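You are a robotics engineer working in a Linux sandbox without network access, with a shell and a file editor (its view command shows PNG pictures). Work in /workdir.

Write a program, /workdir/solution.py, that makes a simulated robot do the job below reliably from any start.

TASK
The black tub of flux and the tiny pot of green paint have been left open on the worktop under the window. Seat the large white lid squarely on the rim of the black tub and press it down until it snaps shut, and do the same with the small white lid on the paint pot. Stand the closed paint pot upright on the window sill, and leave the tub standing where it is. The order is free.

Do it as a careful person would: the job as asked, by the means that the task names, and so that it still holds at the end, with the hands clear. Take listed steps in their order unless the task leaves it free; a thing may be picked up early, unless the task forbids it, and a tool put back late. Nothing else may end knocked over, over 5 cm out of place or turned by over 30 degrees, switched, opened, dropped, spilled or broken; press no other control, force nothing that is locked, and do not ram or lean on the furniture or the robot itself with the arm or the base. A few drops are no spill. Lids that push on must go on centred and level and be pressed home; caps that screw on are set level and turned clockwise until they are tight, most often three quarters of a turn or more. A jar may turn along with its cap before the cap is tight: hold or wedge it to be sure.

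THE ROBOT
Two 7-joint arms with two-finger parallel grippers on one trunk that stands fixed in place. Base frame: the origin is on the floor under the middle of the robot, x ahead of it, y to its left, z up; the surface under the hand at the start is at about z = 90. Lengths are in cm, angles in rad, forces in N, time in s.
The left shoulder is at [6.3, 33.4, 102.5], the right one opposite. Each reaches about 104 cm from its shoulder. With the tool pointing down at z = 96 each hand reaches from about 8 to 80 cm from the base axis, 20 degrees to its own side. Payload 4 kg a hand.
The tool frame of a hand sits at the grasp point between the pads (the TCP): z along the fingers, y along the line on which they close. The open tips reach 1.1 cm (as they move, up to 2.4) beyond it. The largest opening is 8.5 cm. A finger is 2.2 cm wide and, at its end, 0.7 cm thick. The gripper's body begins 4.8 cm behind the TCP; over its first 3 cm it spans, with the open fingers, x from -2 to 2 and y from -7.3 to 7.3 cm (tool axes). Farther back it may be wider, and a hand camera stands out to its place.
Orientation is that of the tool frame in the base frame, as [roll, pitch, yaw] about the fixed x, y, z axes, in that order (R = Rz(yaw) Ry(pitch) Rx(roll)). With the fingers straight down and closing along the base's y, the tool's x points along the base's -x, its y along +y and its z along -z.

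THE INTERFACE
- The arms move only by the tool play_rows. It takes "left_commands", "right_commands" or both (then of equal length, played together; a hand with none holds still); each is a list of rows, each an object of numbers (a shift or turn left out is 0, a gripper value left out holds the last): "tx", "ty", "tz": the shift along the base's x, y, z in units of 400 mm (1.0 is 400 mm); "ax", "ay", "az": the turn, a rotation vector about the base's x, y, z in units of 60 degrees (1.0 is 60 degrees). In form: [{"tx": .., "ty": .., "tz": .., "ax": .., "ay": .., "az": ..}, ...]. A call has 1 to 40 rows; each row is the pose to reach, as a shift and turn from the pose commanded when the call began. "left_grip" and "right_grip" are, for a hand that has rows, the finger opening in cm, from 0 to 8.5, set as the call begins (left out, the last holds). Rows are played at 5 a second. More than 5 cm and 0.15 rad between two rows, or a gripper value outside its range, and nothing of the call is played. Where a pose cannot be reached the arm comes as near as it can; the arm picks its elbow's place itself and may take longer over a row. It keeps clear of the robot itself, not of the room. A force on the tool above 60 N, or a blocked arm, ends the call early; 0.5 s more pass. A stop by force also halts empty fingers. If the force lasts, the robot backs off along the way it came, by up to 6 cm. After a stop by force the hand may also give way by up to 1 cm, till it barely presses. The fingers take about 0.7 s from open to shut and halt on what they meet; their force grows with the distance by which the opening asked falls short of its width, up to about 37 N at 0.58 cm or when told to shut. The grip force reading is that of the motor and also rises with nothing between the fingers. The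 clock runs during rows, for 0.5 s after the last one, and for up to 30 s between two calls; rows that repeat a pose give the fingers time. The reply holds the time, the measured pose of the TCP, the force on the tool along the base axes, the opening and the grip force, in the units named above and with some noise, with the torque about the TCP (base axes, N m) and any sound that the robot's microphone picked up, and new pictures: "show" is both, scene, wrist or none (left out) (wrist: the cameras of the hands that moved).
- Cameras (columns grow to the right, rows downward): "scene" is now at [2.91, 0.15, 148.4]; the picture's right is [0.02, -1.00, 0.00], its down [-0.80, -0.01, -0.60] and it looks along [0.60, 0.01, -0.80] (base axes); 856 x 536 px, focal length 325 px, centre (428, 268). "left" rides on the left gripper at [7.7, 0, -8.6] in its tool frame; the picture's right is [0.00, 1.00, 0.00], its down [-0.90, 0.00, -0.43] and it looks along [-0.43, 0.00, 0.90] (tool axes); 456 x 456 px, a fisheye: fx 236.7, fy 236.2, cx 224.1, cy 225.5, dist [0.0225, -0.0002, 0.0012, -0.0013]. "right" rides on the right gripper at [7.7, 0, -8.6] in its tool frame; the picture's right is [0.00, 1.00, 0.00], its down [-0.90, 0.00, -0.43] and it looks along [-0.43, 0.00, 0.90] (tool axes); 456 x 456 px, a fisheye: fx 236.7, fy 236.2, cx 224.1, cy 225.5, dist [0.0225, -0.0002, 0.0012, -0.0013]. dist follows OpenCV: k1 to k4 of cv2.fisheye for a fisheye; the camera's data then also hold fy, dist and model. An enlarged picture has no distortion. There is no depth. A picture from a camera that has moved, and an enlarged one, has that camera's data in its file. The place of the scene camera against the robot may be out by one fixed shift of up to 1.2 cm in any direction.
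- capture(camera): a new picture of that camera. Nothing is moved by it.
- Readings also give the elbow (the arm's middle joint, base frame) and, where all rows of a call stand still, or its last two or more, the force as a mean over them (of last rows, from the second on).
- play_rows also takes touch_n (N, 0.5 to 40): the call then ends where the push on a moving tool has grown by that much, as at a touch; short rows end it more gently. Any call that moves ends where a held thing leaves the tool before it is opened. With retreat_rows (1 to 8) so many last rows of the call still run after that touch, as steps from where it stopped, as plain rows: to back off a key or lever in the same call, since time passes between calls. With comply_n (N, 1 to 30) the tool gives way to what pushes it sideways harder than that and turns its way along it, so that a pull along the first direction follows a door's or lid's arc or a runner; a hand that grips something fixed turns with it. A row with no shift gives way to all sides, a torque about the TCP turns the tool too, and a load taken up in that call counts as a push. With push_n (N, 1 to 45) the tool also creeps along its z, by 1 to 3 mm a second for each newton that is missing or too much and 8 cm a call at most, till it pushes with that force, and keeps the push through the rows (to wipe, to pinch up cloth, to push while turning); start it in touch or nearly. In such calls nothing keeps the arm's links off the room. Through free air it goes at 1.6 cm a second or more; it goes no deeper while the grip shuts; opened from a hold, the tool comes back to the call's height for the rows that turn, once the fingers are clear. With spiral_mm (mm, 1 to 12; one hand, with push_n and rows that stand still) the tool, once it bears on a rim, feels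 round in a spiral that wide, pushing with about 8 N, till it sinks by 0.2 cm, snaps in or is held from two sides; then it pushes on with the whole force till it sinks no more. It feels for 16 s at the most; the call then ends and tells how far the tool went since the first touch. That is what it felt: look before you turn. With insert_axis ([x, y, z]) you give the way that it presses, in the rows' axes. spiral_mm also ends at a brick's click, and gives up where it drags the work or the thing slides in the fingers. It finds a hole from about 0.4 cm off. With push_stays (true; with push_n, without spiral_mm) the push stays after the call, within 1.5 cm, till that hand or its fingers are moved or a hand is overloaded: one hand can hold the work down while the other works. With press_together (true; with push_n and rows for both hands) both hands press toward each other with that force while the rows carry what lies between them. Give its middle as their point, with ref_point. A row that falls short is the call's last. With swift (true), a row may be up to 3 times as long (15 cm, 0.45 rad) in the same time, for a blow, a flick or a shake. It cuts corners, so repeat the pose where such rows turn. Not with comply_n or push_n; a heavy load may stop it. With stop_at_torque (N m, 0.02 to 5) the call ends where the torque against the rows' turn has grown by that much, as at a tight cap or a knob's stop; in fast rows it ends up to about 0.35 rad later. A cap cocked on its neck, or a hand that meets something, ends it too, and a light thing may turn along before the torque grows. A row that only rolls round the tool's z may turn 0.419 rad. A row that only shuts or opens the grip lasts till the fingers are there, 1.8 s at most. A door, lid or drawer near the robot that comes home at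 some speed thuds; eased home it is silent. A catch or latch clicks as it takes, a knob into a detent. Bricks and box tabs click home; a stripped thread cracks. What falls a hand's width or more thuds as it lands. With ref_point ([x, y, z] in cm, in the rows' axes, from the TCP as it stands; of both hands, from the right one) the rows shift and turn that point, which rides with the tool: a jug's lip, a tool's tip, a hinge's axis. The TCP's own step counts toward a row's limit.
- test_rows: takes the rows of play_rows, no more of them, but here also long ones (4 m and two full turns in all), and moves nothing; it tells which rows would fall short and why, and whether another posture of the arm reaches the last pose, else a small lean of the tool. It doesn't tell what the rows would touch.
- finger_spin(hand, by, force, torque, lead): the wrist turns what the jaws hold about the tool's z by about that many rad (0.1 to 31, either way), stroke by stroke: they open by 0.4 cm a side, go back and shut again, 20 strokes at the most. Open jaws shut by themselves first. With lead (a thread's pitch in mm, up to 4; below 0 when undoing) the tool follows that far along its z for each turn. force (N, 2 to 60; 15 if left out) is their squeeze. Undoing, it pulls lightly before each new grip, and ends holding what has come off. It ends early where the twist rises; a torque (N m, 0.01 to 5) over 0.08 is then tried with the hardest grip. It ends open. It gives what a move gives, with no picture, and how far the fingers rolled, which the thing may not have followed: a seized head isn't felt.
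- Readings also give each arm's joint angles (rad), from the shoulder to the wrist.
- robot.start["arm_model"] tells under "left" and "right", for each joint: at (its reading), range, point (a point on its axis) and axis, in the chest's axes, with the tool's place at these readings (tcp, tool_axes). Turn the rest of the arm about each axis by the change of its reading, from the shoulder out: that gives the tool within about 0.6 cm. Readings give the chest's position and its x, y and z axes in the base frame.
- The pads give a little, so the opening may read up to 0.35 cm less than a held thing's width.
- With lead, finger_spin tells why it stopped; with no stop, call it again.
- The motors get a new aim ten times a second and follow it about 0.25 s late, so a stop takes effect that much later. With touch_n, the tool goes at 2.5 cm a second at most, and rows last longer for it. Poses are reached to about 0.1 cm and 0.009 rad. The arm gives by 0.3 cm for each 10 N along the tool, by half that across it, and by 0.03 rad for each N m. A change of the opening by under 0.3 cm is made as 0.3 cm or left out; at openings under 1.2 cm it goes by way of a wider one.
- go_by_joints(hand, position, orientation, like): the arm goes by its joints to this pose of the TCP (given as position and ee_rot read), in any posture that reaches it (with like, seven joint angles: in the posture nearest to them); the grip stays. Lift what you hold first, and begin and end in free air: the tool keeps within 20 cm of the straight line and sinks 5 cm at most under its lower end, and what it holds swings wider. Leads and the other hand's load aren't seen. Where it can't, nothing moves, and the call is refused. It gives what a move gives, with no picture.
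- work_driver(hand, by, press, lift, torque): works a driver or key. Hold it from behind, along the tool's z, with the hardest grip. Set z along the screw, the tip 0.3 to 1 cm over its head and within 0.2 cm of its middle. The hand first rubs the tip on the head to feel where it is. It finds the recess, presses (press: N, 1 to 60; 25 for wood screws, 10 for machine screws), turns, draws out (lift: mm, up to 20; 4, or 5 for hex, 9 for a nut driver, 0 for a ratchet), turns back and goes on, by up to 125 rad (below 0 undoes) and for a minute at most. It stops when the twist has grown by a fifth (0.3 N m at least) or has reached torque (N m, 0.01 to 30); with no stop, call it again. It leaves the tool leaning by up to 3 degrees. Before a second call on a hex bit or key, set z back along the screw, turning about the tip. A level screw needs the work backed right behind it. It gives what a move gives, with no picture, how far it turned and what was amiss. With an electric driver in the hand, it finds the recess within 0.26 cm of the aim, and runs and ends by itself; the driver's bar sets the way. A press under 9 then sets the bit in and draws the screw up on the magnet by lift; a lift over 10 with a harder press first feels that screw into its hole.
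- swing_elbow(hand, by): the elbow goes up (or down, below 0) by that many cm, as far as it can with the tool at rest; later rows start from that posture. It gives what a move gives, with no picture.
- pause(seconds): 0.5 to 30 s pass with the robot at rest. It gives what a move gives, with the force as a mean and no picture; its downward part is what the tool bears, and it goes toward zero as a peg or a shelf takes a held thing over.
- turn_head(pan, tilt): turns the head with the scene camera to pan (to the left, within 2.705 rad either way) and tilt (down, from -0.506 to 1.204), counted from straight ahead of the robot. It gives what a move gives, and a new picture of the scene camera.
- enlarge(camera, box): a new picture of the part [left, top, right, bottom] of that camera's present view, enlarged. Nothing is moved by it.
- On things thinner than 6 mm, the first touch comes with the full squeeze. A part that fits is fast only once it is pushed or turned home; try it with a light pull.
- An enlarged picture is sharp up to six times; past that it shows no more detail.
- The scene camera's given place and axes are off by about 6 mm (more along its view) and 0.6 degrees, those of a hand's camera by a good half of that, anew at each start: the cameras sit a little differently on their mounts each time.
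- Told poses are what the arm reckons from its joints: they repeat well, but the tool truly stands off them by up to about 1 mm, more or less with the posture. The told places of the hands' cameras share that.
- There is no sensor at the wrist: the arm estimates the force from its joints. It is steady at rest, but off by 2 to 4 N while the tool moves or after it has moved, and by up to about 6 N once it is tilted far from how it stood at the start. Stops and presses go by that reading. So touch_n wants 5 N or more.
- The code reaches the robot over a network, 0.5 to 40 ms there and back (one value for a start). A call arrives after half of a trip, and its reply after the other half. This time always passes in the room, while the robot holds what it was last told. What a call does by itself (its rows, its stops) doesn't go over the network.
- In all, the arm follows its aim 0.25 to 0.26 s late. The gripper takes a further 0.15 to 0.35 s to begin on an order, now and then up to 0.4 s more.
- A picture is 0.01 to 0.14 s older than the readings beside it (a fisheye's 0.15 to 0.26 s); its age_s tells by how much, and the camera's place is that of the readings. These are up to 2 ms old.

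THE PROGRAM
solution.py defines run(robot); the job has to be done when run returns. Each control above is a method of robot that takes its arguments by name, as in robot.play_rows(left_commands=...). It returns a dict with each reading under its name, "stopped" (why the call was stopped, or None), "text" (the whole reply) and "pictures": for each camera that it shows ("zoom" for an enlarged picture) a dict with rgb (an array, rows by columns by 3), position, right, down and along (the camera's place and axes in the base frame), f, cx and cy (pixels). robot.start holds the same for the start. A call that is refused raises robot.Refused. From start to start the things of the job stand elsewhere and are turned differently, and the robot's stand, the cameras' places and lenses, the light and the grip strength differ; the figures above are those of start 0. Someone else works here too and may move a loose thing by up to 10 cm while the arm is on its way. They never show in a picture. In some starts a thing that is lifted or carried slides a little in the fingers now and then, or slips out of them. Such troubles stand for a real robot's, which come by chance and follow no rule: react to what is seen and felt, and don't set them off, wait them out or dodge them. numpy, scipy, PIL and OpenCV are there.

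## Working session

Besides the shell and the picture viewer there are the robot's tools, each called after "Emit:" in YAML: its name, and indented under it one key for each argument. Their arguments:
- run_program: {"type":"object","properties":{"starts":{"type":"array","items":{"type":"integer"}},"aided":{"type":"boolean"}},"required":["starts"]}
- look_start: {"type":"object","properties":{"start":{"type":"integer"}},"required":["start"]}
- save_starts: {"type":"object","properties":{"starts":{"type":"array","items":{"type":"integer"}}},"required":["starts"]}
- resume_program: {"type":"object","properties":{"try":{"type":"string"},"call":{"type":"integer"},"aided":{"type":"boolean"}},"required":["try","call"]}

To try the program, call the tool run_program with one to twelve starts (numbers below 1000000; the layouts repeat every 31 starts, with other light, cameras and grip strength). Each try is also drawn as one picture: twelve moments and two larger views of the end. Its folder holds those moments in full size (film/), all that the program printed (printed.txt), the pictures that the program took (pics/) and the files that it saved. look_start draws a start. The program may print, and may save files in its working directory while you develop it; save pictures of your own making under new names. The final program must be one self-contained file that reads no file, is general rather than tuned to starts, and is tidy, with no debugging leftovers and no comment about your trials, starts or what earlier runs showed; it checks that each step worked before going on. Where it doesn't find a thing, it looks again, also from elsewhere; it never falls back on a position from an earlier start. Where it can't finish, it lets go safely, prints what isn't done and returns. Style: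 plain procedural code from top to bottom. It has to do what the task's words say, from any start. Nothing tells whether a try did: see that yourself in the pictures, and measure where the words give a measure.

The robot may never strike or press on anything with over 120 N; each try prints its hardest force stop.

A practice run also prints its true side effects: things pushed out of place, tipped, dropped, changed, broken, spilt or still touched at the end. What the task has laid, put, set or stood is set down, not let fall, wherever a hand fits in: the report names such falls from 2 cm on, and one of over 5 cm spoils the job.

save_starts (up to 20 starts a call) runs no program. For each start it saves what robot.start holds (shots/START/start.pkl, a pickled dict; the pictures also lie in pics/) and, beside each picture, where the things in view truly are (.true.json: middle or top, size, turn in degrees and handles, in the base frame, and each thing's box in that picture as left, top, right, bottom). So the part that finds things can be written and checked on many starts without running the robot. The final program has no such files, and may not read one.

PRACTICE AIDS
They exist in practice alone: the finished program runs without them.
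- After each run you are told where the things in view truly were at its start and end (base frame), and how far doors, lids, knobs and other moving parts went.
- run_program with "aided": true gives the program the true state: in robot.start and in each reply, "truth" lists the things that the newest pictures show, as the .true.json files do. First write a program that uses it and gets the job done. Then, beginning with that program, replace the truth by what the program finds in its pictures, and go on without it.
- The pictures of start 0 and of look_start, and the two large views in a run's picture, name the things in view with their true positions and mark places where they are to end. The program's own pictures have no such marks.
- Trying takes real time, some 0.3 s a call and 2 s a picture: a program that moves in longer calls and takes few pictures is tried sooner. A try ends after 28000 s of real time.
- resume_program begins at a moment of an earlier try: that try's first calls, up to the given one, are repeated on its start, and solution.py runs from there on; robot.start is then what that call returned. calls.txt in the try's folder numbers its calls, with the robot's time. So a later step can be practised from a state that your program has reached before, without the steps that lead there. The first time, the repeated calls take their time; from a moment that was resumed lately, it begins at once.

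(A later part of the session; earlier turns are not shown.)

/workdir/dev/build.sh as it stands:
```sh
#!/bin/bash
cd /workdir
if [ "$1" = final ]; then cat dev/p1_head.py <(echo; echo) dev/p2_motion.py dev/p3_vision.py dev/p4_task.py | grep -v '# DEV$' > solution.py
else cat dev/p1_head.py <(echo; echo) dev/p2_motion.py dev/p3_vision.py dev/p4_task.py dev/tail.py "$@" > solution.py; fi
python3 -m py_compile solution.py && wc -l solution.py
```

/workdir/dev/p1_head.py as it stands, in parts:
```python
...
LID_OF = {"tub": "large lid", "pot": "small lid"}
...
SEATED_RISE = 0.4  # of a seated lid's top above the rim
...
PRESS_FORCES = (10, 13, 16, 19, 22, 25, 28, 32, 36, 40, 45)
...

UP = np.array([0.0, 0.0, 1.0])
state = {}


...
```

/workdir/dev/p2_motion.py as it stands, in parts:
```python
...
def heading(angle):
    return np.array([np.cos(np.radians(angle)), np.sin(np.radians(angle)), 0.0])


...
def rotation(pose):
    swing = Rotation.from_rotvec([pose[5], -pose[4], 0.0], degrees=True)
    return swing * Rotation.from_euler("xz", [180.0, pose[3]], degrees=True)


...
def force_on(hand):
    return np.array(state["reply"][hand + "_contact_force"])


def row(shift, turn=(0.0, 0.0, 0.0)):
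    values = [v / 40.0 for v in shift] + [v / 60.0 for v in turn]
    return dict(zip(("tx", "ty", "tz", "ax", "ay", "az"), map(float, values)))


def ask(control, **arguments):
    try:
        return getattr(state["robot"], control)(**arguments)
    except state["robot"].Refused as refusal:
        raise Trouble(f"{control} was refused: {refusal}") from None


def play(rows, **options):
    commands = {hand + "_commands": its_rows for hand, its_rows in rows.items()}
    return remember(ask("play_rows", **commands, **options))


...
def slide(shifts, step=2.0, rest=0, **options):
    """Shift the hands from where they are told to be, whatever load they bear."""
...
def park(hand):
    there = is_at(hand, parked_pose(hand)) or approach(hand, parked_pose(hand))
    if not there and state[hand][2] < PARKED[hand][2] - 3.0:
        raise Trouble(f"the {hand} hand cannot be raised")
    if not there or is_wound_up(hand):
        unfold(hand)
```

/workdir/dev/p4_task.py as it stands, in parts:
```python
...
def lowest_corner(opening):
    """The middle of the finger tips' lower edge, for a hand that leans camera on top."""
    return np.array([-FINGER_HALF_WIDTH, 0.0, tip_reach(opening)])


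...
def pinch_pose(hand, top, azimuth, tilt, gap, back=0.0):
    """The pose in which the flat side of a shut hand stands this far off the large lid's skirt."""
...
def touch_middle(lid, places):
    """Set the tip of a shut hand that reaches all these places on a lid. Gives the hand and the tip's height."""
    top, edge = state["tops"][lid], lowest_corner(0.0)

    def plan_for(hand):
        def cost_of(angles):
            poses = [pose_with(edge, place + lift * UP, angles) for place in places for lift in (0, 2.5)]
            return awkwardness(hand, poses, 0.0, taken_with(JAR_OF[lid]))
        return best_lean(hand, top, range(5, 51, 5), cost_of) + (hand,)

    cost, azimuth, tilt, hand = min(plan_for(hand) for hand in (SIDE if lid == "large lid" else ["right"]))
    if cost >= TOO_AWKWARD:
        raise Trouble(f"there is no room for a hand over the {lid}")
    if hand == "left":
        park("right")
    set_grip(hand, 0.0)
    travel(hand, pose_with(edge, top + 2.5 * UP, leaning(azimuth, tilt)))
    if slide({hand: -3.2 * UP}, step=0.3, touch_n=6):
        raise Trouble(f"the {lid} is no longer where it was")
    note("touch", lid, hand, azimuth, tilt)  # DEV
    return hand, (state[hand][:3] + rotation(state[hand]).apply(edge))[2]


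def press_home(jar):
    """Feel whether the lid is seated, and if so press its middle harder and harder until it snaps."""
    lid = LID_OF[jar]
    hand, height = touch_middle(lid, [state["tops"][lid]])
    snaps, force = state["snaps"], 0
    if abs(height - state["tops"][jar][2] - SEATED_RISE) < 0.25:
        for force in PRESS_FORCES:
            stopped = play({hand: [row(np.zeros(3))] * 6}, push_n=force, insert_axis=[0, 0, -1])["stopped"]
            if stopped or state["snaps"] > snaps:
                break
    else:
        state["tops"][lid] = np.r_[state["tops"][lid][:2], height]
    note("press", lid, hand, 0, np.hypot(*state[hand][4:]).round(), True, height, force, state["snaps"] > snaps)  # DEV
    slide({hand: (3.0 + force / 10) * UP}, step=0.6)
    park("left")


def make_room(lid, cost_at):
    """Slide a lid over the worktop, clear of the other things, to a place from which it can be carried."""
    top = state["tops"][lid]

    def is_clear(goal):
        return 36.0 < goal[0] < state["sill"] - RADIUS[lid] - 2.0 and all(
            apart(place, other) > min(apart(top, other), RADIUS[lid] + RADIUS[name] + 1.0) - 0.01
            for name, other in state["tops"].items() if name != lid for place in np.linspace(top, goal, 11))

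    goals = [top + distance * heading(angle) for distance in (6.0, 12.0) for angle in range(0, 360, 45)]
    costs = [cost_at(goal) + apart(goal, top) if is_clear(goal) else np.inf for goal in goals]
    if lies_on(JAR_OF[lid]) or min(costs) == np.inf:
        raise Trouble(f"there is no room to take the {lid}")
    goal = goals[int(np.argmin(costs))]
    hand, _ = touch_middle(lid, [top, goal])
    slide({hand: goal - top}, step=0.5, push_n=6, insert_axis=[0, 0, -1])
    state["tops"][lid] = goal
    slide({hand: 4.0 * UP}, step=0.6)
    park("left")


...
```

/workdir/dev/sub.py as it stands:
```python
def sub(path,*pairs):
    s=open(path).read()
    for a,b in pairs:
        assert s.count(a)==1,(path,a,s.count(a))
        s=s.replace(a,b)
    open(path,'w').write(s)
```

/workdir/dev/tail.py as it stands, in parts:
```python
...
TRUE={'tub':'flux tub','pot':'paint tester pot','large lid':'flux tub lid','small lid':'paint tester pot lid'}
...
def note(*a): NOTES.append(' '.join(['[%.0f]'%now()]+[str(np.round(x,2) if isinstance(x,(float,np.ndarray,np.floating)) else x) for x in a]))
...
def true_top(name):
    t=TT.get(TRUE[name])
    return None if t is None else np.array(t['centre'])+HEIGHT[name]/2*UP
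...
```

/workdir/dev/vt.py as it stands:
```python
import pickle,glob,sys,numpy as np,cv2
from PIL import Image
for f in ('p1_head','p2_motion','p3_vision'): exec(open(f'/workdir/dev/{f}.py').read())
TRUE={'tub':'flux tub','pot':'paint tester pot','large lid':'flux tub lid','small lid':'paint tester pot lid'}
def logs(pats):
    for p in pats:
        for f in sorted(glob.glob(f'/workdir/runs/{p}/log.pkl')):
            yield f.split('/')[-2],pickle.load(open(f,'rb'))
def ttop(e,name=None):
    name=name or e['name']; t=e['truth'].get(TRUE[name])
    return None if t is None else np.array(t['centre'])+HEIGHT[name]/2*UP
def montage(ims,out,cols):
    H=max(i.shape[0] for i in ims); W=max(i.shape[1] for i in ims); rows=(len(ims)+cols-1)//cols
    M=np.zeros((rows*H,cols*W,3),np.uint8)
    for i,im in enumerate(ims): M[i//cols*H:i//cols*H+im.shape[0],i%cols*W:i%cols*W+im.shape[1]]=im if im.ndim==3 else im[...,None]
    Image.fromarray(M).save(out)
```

```bash
cd /workdir/dev; cat > t12.py <<'EOF'
from vt import *
exec(open('p4_task.py').read())
rows=[]
for run,L in logs(sys.argv[1:]):
    top=None
    for e in L:
        if e['name']=='tub' and e['kind']=='zoom' and e.get('seen') is not None: top=e
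        if e['name']=='large lid' and e['kind']=='zoom' and e.get('seen') is not None: lid=e
        if e['name']=='tub' and e['kind']=='part' and e['truth']:
            az=(e['left'][3]+e['right'][3])/2; tilt=np.hypot(*e['right'][4:]); a=heading(az+90); f=heading(az)
            w=(pinch_pose('left',np.zeros(3),az,tilt,0)-pinch_pose('right',np.zeros(3),az,tilt,0))[:3]@a
            slack=(e['left']-e['right'])[:3]@a-w
            mid=(e['left']+e['right'])[:3]/2; tl=ttop(e,'large lid')
            rows.append([tilt,slack,(tl-mid)@a,(top['seen']-ttop(top))@a,(e['seen']-ttop(e))@a,(e['left']-e['right'])[:3]@f]); break
r=np.array(rows); np.set_printoptions(suppress=True,precision=2,linewidth=150); print(r[np.argsort(r[:,1])].T)
for nm,te in (('top',r[:,3]),('beside',r[:,4]),('mean',(r[:,3]+r[:,4])/2)):
    E=r[:,2]+te; k=np.polyfit(r[:,1],E,1)
    print(nm,'mid: mean %.3f std %.3f'%(E.mean(),E.std()),'fit',k,'right: std %.3f mean %.3f'%((E+r[:,1]/2).std(),(E+r[:,1]/2).mean()),'best %.3f'%(E-np.polyval(k,r[:,1])).std())
print('slack',r[:,1].mean(),r[:,1].std(),np.polyfit(r[:,0],r[:,1],1)*10)
EOF
python3 t12.py '019_*' '020_*' '021_*' '023_*'
```

```text
[[40.04 19.99 20.06 19.71 30.07 20.06 19.95 29.85 44.73 29.72 19.83 39.52 19.58 34.87 24.92 19.83 29.9  19.82 24.91 25.09 29.83 44.79 34.94 24.92
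  20.05 39.8  39.8  24.91 30.  ]
 [-0.27 -0.24 -0.23 -0.2  -0.18 -0.18 -0.18 -0.17 -0.17 -0.16 -0.16 -0.1  -0.1  -0.08 -0.07 -0.05 -0.05 -0.04 -0.04 -0.04 -0.04 -0.03 -0.02 -0.02
  -0.02  0.02  0.03  0.03  0.03]
 [-0.04 -0.01  0.01  0.06 -0.03  0.04  0.03 -0.02 -0.01  0.01 -0.04  0.07 -0.04 -0.05 -0.02  0.08 -0.04  0.04 -0.06 -0.04  0.02 -0.    0.05 -0.01
  -0.09 -0.03 -0.    0.04  0.13]
 [ 0.14  0.08  0.07 -0.06  0.16 -0.1  -0.   -0.07  0.08 -0.02  0.06 -0.02  0.09 -0.1   0.12 -0.24  0.01 -0.05 -0.04 -0.01 -0.    0.05 -0.12  0.01
  -0.02  0.    0.07 -0.18  0.02]
 [ 0.14  0.05  0.   -0.09  0.14 -0.06 -0.04 -0.06  0.02  0.01  0.05 -0.07 -0.03 -0.15  0.11 -0.2  -0.02 -0.04 -0.02 -0.05  0.01  0.   -0.17 -0.02
  -0.08 -0.02 -0.02 -0.16 -0.08]
 [-0.35 -0.09 -0.22  0.27 -0.12 -0.12 -0.04 -0.27  0.03 -0.18 -0.18 -0.01  0.03 -0.2  -0.33 -0.03 -0.29 -0.11 -0.   -0.06 -0.34 -0.1  -0.14  0.01
  -0.15 -0.   -0.3  -0.19  0.15]]
top mid: mean -0.001 std 0.084 fit [-0.3  -0.03] right: std 0.082 mean -0.048 best 0.080
beside mid: mean -0.027 std 0.075 fit [-0.37 -0.06] right: std 0.068 mean -0.074 best 0.067
mean mid: mean -0.014 std 0.077 fit [-0.34 -0.05] right: std 0.073 mean -0.061 best 0.071
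slack -0.09429162003198144 0.08816944030324002 [ 0.02 -1.47]
```

```bash
cd /workdir; PYTHONPATH=dev python3 - <<'EOF'
from sub import sub
s=open('dev/p4_task.py').read()
a=s.index('def press_home'); b=s.index('def make_room')
s=s[:a]+'''def tip_of(hand):
    return state[hand][:3] + rotation(state[hand]).apply(lowest_corner(0.0))


def press_home(jar):
    """Feel whether the lid is seated, and if so press its middle harder and harder until it snaps."""
    lid, snaps, force = LID_OF[jar], state["snaps"], 0
    highest = state["tops"][jar][2] + SEATED_RISE + 0.22
    hand = touch_middle(lid, [state["tops"][lid]])
    if tip_of(hand)[2] > highest:
        wiggle(hand)  # DEV
    height = tip_of(hand)[2]
    if height < highest:
        for force in PRESS_FORCES:
            if state["snaps"] > snaps or play({hand: [row(np.zeros(3))] * 6}, push_n=force, insert_axis=DOWN)["stopped"]:
                break
    else:
        state["tops"][lid] = np.r_[state["tops"][lid][:2], height]
    note("press", lid, hand, 0, np.hypot(*state[hand][4:]).round(), True, height, force, state["snaps"] > snaps)  # DEV
    slide({hand: (3.0 + force / 10) * UP}, step=0.6)
    park("left")


'''+s[b:]
open('dev/p4_task.py','w').write(s)
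sub('dev/p4_task.py',('''    return hand, (state[hand][:3] + rotation(state[hand]).apply(edge))[2]''','    return hand'),
("hand, _ = touch_middle","hand = touch_middle"),("insert_axis=[0, 0, -1]","insert_axis=DOWN"),
('''on a lid. Gives the hand and the tip's height."""''','''on a lid. Gives that hand."""'''))
sub('dev/p1_head.py',('UP = np.array([0.0, 0.0, 1.0])\n','UP = np.array([0.0, 0.0, 1.0])\nDOWN = [0.0, 0.0, -1.0]\n'))
EOF
cat > dev/x_ride.py <<'EOF'
_m2=measure; INJ=set(); MODE='spiral'
def measure(name,near,**k):
    r=_m2(name,near,**k)
    if r is not None and k.get('span')==3.0 and name not in INJ:
        INJ.add(name); ang=(state['robot'].start['left_position'][0]*1e3+state['robot'].start['right_position'][1]*777+(name=='tub')*100)%360
        note('INJECT',name,ang); r=r+(0.55 if name=='tub' else 0.4)*heading(ang)
    return r
def rel(name):
    ask('capture',camera='scene')
    return name,true_top(LID_OF[name])-true_top(name),'tilt',TT[TRUE[LID_OF[name]]]['tilt'],'jar',true_top(name),TT[TRUE[name]]['tilt']
def wiggle(hand):
    jar='tub' if tip_of(hand)[2]>100 else 'pot'
    note('WIG before',tip_of(hand),force_on(hand),*rel(jar))
    r=play({hand:[row(np.zeros(3))]*3},push_n=9,spiral_mm=7,insert_axis=DOWN)
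    note('WIG after',tip_of(hand),force_on(hand),*rel(jar),r['stopped'])
def stand_pot_on_sill(): return True
EOF
dev/build.sh dev/x_ride.py
```

```text
1151 solution.py
```

Emit:
run_program:
  starts: [200,201,203,205]
  aided: true

```text
start 200: the program ran to its end; ended at 723 s after 350 calls; force stops 0; side effects: sill tub was pushed out of place; picture: runs/024_start200/film.png
truly, at the start (base frame, cm): flux tub middle [73.9, 1.7, 95.6], turned 28.0 degrees; paint tester pot middle [80.9, -17.6, 92.6], turned -2.0 degrees; garden window sill top [93.0, -2.5, 99.6], turned -90.0 degrees; flux tub lid middle [56.0, 20.0, 90.6], turned -90.0 degrees; paint tester pot lid middle [56.0, -27.0, 90.6], turned -90.0 degrees
truly, at the end (base frame, cm): flux tub middle [79.1, 1.7, 95.6], turned 41.0 degrees; paint tester pot middle [80.0, -18.3, 92.6], turned -4.0 degrees; garden window sill top [93.0, -2.5, 99.6], turned -90.0 degrees; mug middle [44.4, 61.7, 94.5], turned 110.0 degrees
Trying again: the large lid is no longer where it was.
Trying again: the large lid is no longer where it was.
Trying again: the large lid is no longer between the hands.
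Trying again: the hands did not close on the large lid.
Trying again: the hands did not close on the large lid.
Trying again: the large lid is no longer where it was.
Trying again: the large lid is no longer where it was.
Trying again: the large lid is no longer where it was.
Trying again: the large lid is no longer where it was.
Done: close the paint pot
Done: stand the pot on the sill
NOT done: close the flux tub

start 201: the program ran to its end; ended at 356 s after 197 calls; force stops 0; side effects: none; picture: runs/024_start201/film.png
truly, at the start (base frame, cm): flux tub middle [76.3, 16.4, 95.6], turned 1.0 degrees; paint tester pot middle [70.9, -7.5, 92.6], turned 45.0 degrees; garden window sill top [93.0, -2.5, 99.6], turned -90.0 degrees; flux tub lid middle [56.0, 20.0, 90.6], turned -90.0 degrees; paint tester pot lid middle [56.0, -27.0, 90.6], turned -90.0 degrees
truly, at the end (base frame, cm): flux tub middle [76.6, 17.0, 95.6], turned 1.0 degrees; paint tester pot middle [72.4, -8.5, 92.6], turned 43.0 degrees; garden window sill top [93.0, -2.5, 99.6], turned -90.0 degrees; mug middle [44.4, 61.7, 94.5], turned 110.0 degrees
Trying again: the small lid is no longer where it was.
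Trying again: the large lid is no longer where it was.
Done: close the paint pot
Done: stand the pot on the sill
Done: close the flux tub

start 203: the program ran to its end; ended at 614 s after 414 calls; force stops 0; side effects: none; picture: runs/024_start203/film.png
truly, at the start (base frame, cm): flux tub middle [53.4, 5.9, 95.6], turned -2.0 degrees; paint tester pot middle [65.8, -13.4, 92.6], turned -165.0 degrees; garden window sill top [88.0, -2.5, 99.6], turned -90.0 degrees; flux tub lid middle [51.0, 20.0, 90.6], turned -90.0 degrees; paint tester pot lid middle [51.0, -27.0, 90.6], turned -90.0 degrees
truly, at the end (base frame, cm): flux tub middle [53.6, 6.1, 95.6], turned -2.0 degrees; paint tester pot middle [60.9, -10.6, 92.6], turned -169.0 degrees; garden window sill top [88.0, -2.5, 99.6], turned -90.0 degrees; mug middle [39.4, 61.7, 94.5], turned 110.0 degrees; paint tester pot lid middle [61.2, -10.5, 95.8], turned 74.0 degrees; wipes box middle [87.8, 44.0, 107.1], turned -90.0 degrees; masking tape middle [87.8, -41.0, 101.9], turned -90.0 degrees; crumpled rag middle [89.1, 46.8, 117.4]
Trying again: the small lid is no longer where it was.
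Trying again: the small lid is no longer where it was.
NOT done: close the paint pot
NOT done: stand the pot on the sill
Done: close the flux tub

start 205: the program ran to its end; ended at 204 s after 130 calls; force stops 0; side effects: none; picture: runs/024_start205/film.png
truly, at the start (base frame, cm): flux tub middle [70.9, -7.2, 95.6], turned -118.0 degrees; paint tester pot middle [48.9, -14.4, 92.6], turned 44.0 degrees; garden window sill top [88.0, -2.5, 99.6], turned -90.0 degrees; flux tub lid middle [51.0, 20.0, 90.6], turned -90.0 degrees; paint tester pot lid middle [51.0, -27.0, 90.6], turned -90.0 degrees
truly, at the end (base frame, cm): flux tub middle [70.9, -7.7, 95.6], turned -117.0 degrees; paint tester pot middle [49.5, -14.7, 92.6], turned 40.0 degrees; garden window sill top [88.0, -2.5, 99.6], turned -90.0 degrees; mug middle [39.4, 61.7, 94.5], turned 110.0 degrees; paint tester pot lid middle [49.5, -14.7, 94.9], turned -74.0 degrees; wipes box middle [87.8, 44.0, 107.1], turned -90.0 degrees; crumpled rag middle [89.1, 46.8, 117.4]; masking tape middle [87.8, -41.0, 101.9], turned -90.0 degrees
Done: close the paint pot
Done: stand the pot on the sill
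Done: close the flux tub
```

```bash
cd /workdir; for d in runs/024_*; do echo $d; grep -E "INJECT|WIG|press|\['" $d/notes.txt | cut -c1-260; done
```

```text
runs/024_start200
[66] INJECT pot 358.05
[81] WIG before [ 81.49 -17.81  96.1 ] [-1.1 -1.4  1.5] pot [ 0.4 -0.1  0.9] tilt 15 jar [ 80.9 -17.6  95.2] 0
[99] WIG after [ 80.96 -18.64  95.81] [0.3 2.9 7.9] pot [ 0.  -0.3  0.3] tilt 6 jar [ 80.2 -17.9  95.5] 6 None
[106] ['heard: snap'] [ 80.9 -18.7  98.2  12.   25.5   5.2]
[107] press small lid right 0 26.0 True 95.81 25 True
[157] INJECT tub 98.05
[195] WIG before [ 73.69   1.99 101.93] [-2.3 -1.7  1.3] tub [-0.1  0.4  0.8] tilt 6 jar [ 73.7   1.8 101.2] 0
[212] WIG after [ 74.31   1.95 101.89] [-1.8 -0.1  6.9] tub [-0.1  0.5  0.8] tilt 6 jar [ 74.8   1.5 101.2] 0 None
[212] press large lid left 0 26.0 True 101.89 0 False
[258] WIG before [ 74.63   1.38 101.98] [-1.  -2.9  1. ] tub [0.  0.5 0.8] tilt 6 jar [ 74.7   1.4 101.2] 0
[275] WIG after [ 75.28   1.29 101.87] [-1.2  1.7  8.3] tub [0.  0.6 0.8] tilt 6 jar [ 75.9   1.  101.2] 0 None
[275] press large lid left 0 30.0 True 101.87 0 False
[321] WIG before [ 76.01   1.25 101.96] [-0.7 -1.7  1.4] tub [0.  0.5 0.8] tilt 6 jar [ 75.9   1.  101.2] 0
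[338] WIG after [ 76.63   1.13 101.86] [-1.5  1.3  7.9] tub [0.  0.6 0.8] tilt 6 jar [ 77.    0.6 101.2] 0 None
[338] press large lid left 0 30.0 True 101.86 0 False
[412] WIG before [ 78.11   2.19 102.04] [-0.8 -1.1  0.8] tub [0.7 1.3 0.9] tilt 9 jar [ 77.3   1.1 101.2] 0
[429] WIG after [ 77.96   2.7  101.99] [-4.  -2.9  7.5] tub [0.7 1.3 0.9] tilt 9 jar [ 77.4   1.4 101.2] 0 None
[429] press large lid left 0 31.0 True 101.99 0 False
[490] WIG before [ 78.09   4.17 102.06] [-0.5 -3.4  0. ] tub [0.6 1.5 0.8] tilt 9 jar [ 77.5   2.9 101.2] 0
[508] WIG after [ 77.6    4.46 101.99] [-1.4 -6.3  7.1] tub [0.6 1.5 0.8] tilt 9 jar [ 77.3   3.  101.2] 0 None
[508] press large lid left 0 31.0 True 101.99 0 False
[563] WIG before [ 78.79   2.84 102.03] [-0.4 -2.6  0.9] tub [1.5 0.6 0.9] tilt 9 jar [ 77.4   2.3 101.2] 0
[580] WIG after [ 79.44   2.84 102.02] [-1.2  0.5  5.4] tub [1.5 0.5 0.9] tilt 9 jar [ 78.4   2.2 101.2] 0 None
[580] press large lid left 0 36.0 True 102.02 0 False
[651] WIG before [ 79.62   2.37 102.03] [-1.  -2.2 -0.9] tub [1.5 0.4 0.9] tilt 9 jar [ 78.2   2.2 101.2] 0
[669] WIG after [ 80.26   2.14 102.01] [0.4 0.4 7.8] tub [1.4 0.5 0.9] tilt 9 jar [ 79.2   1.7 101.2] 0 None
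[669] press large lid left 0 36.0 True 102.01 0 False
runs/024_start201
[69] INJECT pot 149.83
[85] WIG before [70.48 -7.21 96.22] [-0.1 -0.7  1.3] pot [-0.5  0.4  0.9] tilt 17 jar [70.9 -7.5 95.2] 0
[102] WIG after [70.41 -7.03 95.78] [-0.6 -0.9  4.9] pot [-0.4  0.4  0.9] tilt 16 jar [71.7 -8.1 95.2] 0 None
[120] ['stops so far: 1', 'stopped in row 6 (right hand): the arm was blocked; the commanded pose is now the measured one'] [70.9 -6.7 98.3 22.5 15.6  5.4]
[122] press small lid right 0 17.0 True 95.78 45 False
[122] ['stops so far: 1'] [71.  -6.6 98.4 22.5 16.   5.6]
[125] ['stops so far: 1'] [ 71.   -6.6 105.7  22.5  16.    5.6]
[127] ['stops so far: 1'] [ 71.1  -6.6 105.8  22.4  16.    5.5]
[127] ['stops so far: 1'] [ 70.3  -7.3 105.6  22.4  13.5   5.6]
[129] ['stops so far: 1'] [ 70.3  -7.2 100.4  22.4  14.1   6. ]
[130] ['stops so far: 1'] [ 69.7  -7.4 105.3  22.4  14.    6. ]
[131] ['stops so far: 1'] [ 67.6  -8.4 105.3  21.9  23.5   9.3]
[132] ['stops so far: 1'] [ 67.4  -8.4 104.4  22.4  22.8   9.5]
[134] ['stops so far: 1'] [ 67.4  -8.4 104.4  22.4  22.8   9.5]
[135] ['stops so far: 1'] [ 72.   -7.6 104.5  21.4  13.9   5.6]
[136] ['stops so far: 1'] [ 72.   -7.6 100.6  21.4  14.    5.3]
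[139] WIG before [71.64 -7.79 96.17] [ 0.4 -0.4  2.5] pot [-0.3  0.4  0.9] tilt 15 jar [71.9 -8.  95.2] 0
[139] ['heard: snap', 'stops so far: 1', 'stopped in row 3 (right hand): it sank and bears again, or is held from two sides; the commanded pose is now the measured one'] [72.  -7.6 98.8 21.4 14.   5.3]
[148] WIG after [71.94 -8.34 95.49] [1.3 0.3 1.1] pot [0.  0.  0.3] tilt 0 jar [72.4 -8.5 95.2] 0 stopped in row 3 (right hand): it sank and bears again, or is held from two sides; the commanded pose is now the measured one
[148] press small lid right 0 15.0 True 95.49 10 True
[148] ['stops so far: 1'] [72.3 -8.2 98.1 21.3 14.3  5.5]
[150] ['stops so far: 1'] [ 72.3  -8.2 102.1  21.3  14.4   5.4]
[152] ['stops so far: 1'] [ 72.3  -8.2 102.   21.3  14.3   5.4]
[152] ['stops so far: 1'] [ 72.4  -8.2 104.5  21.4  14.3   5.5]
[155] ['stops so far: 1'] [ 53.   16.2 104.5  46.6  17.1  18.4]
[156] ['stops so far: 1'] [ 53.   16.1 108.   46.6  17.   18.3]
[158] ['stops so far: 1'] [ 72.2  13.4 108.1  35.3  32.8  23.1]
[160] ['stops so far: 1'] [ 72.2  13.4 108.1  35.4  32.8  23.1]
[164] ['stops so far: 1'] [ 54.5  10.3 108.1 -64.2  36.   17.9]
[165] ['stops so far: 1'] [ 54.5  10.2  97.8 -64.   35.9  17.5]
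[167] ['stops so far: 1'] [ 54.5  10.2  97.8 -64.   35.9  17.5]
[171] ['stops so far: 1'] [ 54.5  10.2  97.8 -64.   35.9  17.5]
[173] ['stops so far: 1'] [ 54.4  10.3  97.8 -64.   35.9  17.5]
[177] ['stops so far: 1'] [ 58.5  12.2  92.4 -64.   35.9  17.5]
[179] ['stops so far: 1'] [ 58.   13.3  92.5 -64.1  36.   17.3]
[180] ['stops so far: 1'] [ 58.1  13.3  92.5 -64.2  36.1  17.1]
[181] ['stops so far: 1'] [ 58.2  13.2  92.5 -64.4  36.2  16.9]
[182] ['stops so far: 1'] [ 58.2  13.3  92.5 -64.5  36.3  16.7]
[183] ['stops so far: 1'] [ 58.2  13.2  92.5 -64.6  36.3  16.6]
[184] ['stops so far: 1'] [ 58.2  13.2  92.5 -64.7  36.3  16.4]
[186] ['stops so far: 1'] [ 58.2  13.2  92.5 -64.7  36.3  16.4]
[187] ['stops so far: 1'] [ 58.   13.3  93.9 -64.6  36.2  16.2]
[188] ['stops so far: 1'] [ 58.1  13.4  93.9 -64.7  36.3  16.1]
[189] ['stops so far: 1'] [ 58.   13.3  93.9 -64.8  36.3  16. ]
[192] ['stops so far: 1'] [ 58.1  13.3 107.  -64.8  36.4  16.1]
[194] ['stops so far: 1'] [ 66.1  14.5 107.  -64.6  36.5  16.2]
[196] INJECT tub 249.83
[196] ['stops so far: 1'] [ 74.   15.7 107.  -64.6  36.5  16.2]
[198] ['stops so far: 1'] [ 77.9   9.1 107.  -64.7  36.4  16.2]
[199] ['stops so far: 1'] [ 78.    9.2 106.9 -64.6  36.5  16.1]
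[200] ['stops so far: 1'] [ 78.    9.1 106.9 -64.7  36.5  16.1]
[201] ['stops so far: 1'] [ 77.9   9.1 106.9 -64.7  36.4  16. ]
[203] ['stops so far: 1'] [ 78.    9.1 104.3 -64.8  36.5  15.9]
[204] ['stops so far: 1'] [ 78.    9.1 104.3 -64.7  36.4  16. ]
[206] ['stops so far: 1'] [ 78.    9.1 103.2 -64.8  36.7  16. ]
[207] ['stops so far: 1'] [ 77.9   8.6 103.  -64.   35.9  17.4]
[209] ['stops so far: 1'] [ 75.1   7.6 106.9 -64.1  36.   17.3]
[210] ['stops so far: 1'] [ 75.1   7.6 106.9 -63.9  35.9  17.4]
[214] ['stops so far: 1'] [ 75.1   7.6 106.9 -63.9  35.9  17.4]
[220] ['stops so far: 1'] [ 75.1   7.6 106.9 -63.9  35.9  17.4]
[222] ['stops so far: 1'] [ 75.1   7.6 106.9 -64.1  36.   17.3]
[222] ['stops so far: 1'] [ 75.1   7.6 108.4 -64.   35.9  17.2]
[226] ['stops so far: 1'] [ 72.   12.8 108.5  35.4  32.3  23.1]
[228] ['stops so far: 1'] [ 72.   12.8 114.   35.4  32.3  23.1]
[232] ['stops so far: 1'] [ 46.  -44.  114.   -0.   15.1  -0.3]
[235] ['stops so far: 1'] [ 46.  -44.  114.    0.1  15.1  -0.3]
[236] ['stops so far: 1'] [ 46.  -44.  114.    0.1  15.1  -0.3]
[239] WIG before [ 75.82  16.41 101.84] [-0.6 -0.3  2.3] tub [-0.2 -0.4  0.7] tilt 5 jar [ 75.9  16.7 101.2] 0
[239] ['stops so far: 1'] [ 46.  -44.  114.    0.1  15.1  -0.3]
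[256] WIG after [ 76.42  16.4  101.79] [-0.7  3.2  6.8] tub [-0.2 -0.3  0.7] tilt 5 jar [ 76.9  16.5 101.2] 0 None
[256] ['stops so far: 1'] [ 46.  -44.  114.    0.1  15.1  -0.3]
[258] ['stops so far: 1'] [ 46.  -44.  114.    0.1  15.1  -0.3]
[260] ['stops so far: 1'] [ 46.  -44.  114.    0.1  15.1  -0.3]
[262] ['stops so far: 1'] [ 46.  -44.  114.    0.1  15.1  -0.3]
[263] ['stops so far: 1'] [ 45.9 -44.  114.    0.1  15.1  -0.3]
[265] ['stops so far: 1'] [ 45.9 -44.  114.    0.1  15.1  -0.3]
[267] ['stops so far: 1'] [ 45.9 -44.  114.    0.1  15.1  -0.3]
[268] ['stops so far: 1'] [ 45.9 -44.  114.    0.1  15.1  -0.3]
[270] ['stops so far: 1'] [ 45.9 -44.  114.    0.1  15.1  -0.3]
[272] ['stops so far: 2', 'stopped in row 6 (left hand): the arm was blocked; the commanded pose is now the measured one'] [ 45.9 -44.  114.    0.1  15.2  -0.3]
[274] press large lid left 0 23.0 True 101.79 40 False
[274] ['stops so far: 2'] [ 46.  -44.  114.    0.1  15.1  -0.3]
[277] ['stops so far: 2'] [ 46.  -44.  114.    0.1  15.1  -0.3]
[278] ['stops so far: 2'] [ 46.  -44.  114.    0.1  15.1  -0.3]
[281] ['stops so far: 2'] [ 46.  -44.  114.    0.1  15.1  -0.3]
[283] ['stops so far: 2'] [ 46.  -44.  114.    0.1  15.1  -0.3]
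[286] ['stops so far: 2'] [ 74.2   6.9 114.  -64.2  35.9  17.5]
[288] ['stops so far: 2'] [ 74.2   6.8 108.3 -64.2  35.9  17.5]
[292] ['stops so far: 2'] [ 74.2   6.8 108.3 -64.2  35.9  17.5]
[293] ['stops so far: 2'] [ 74.2   6.8 108.3 -64.2  35.9  17.5]
[295] ['stops so far: 2'] [ 74.2   6.8 108.3 -64.2  35.9  17.5]
[296] ['stops so far: 2'] [ 73.    6.2 112.8 -64.1  35.8  17.5]
[297] ['stops so far: 2'] [ 73.1   6.2 112.9 -64.2  35.9  17.5]
[301] ['stops so far: 2'] [ 73.1   6.2 112.9 -64.2  35.9  17.5]
[303] ['stops so far: 2'] [ 73.1   6.2 112.9 -64.2  35.9  17.5]
[306] ['stops so far: 2'] [ 71.6  13.4 112.8  36.   32.4  23.6]
[308] ['stops so far: 2'] [ 71.6  13.4 108.6  35.6  32.6  23. ]
[310] ['stops so far: 2'] [ 71.6  13.5 113.9  35.6  32.4  23. ]
[314] ['stops so far: 2'] [ 46.  -44.  114.    0.2  15.2  -0. ]
[317] ['stops so far: 2'] [ 46.  -44.  114.    0.1  15.2  -0.1]
[320] ['stops so far: 2'] [ 46.  -44.  114.    0.1  15.2  -0.1]
[322] WIG before [ 77.2   16.12 101.85] [0.8 0.1 3. ] tub [ 0.1 -0.3  0.7] tilt 5 jar [ 76.9  16.5 101.2] 0
[322] ['stops so far: 2'] [ 46.  -44.  114.    0.1  15.2  -0.1]
[339] WIG after [ 76.97  16.5  101.46] [-0.4 -4.3  8.3] tub [0.  0.  0.4] tilt 0 jar [ 76.6  16.7 101.2] 0 None
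[339] ['stops so far: 2'] [ 46.  -44.  114.    0.1  15.2  -0.1]
[341] ['stops so far: 2'] [ 46.  -44.  114.    0.1  15.2  -0.1]
[343] ['stops so far: 2'] [ 46.  -44.  114.    0.1  15.2  -0.1]
[344] ['stops so far: 2'] [ 46.  -44.  114.    0.1  15.2  -0.1]
[346] ['stops so far: 2'] [ 45.9 -44.  114.    0.1  15.2  -0.1]
[348] ['heard: snap', 'stops so far: 2'] [ 45.9 -44.  114.    0.1  15.2  -0.1]
[350] press large lid left 0 27.0 True 101.46 28 True
[350] ['stops so far: 2'] [ 45.9 -44.  114.    0.1  15.2  -0.1]
[352] ['stops so far: 2'] [ 46.  -44.  114.    0.1  15.2  -0.1]
[353] ['stops so far: 2'] [ 46.  -44.  114.    0.1  15.2  -0.1]
runs/024_start203
[68] INJECT pot 331.06
[84] WIG before [ 66.32 -13.92  96.12] [ 0.6 -0.8  4. ] pot [ 0.5 -0.4  0.9] tilt 17 jar [ 65.8 -13.4  95.2] 0
[101] WIG after [ 65.81 -14.16  95.65] [-1.8 -2.2  9.3] pot [ 0.4 -0.3  0.8] tilt 16 jar [ 64.6 -13.1  95.2] 0 None
[120] press small lid right 0 6.0 True 95.65 45 False
[136] WIG before [ 64.91 -13.34  96.17] [-0.6 -0.4  2.7] pot [ 0.7 -0.5  0.9] tilt 19 jar [ 64.2 -12.8  95.2] 0
[154] WIG after [ 65.06 -14.1   95.77] [3.9 1.9 8. ] pot [ 0.8 -0.9  0.8] tilt 25 jar [ 63.4 -12.3  95.5] 6 None
[172] press small lid right 0 7.0 True 95.77 45 False
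[238] press small lid right 0 7.0 True 95.48 45 False
[286] press small lid right 0 7.0 True 95.47 45 False
[336] press small lid right 0 7.0 True 95.46 45 False
[386] press small lid right 0 7.0 True 95.45 45 False
[434] press small lid right 0 7.0 True 95.48 45 False
[484] press small lid right 0 7.0 True 95.47 45 False
[548] INJECT tub 71.06
[605] ['heard: snap'] [ 46.  -44.  114.    0.1  15.    0.2]
[607] press large lid left 0 6.0 True 101.58 32 True
runs/024_start205
[62] INJECT pot 221.33
[77] WIG before [ 48.6  -14.76  96.19] [-0.6 -0.1  1.4] pot [-0.2 -0.2  0.9] tilt 11 jar [ 48.9 -14.4  95.2] 0
[94] WIG after [ 49.2  -14.89  95.56] [-1.6  4.7  7.2] pot [0.  0.  0.4] tilt 0 jar [ 49.5 -14.5  95.2] 0 None
[101] ['heard: snap'] [ 50.  -14.6  98.   24.3   5.1   2.7]
[103] press small lid right 0 6.0 True 95.56 25 True
[156] INJECT tub 321.33
[196] ['heard: snap'] [ 71.   -7.7 104.2  21.6  19.8   7.9]
[197] press large lid right 0 21.0 True 101.61 36 True
```

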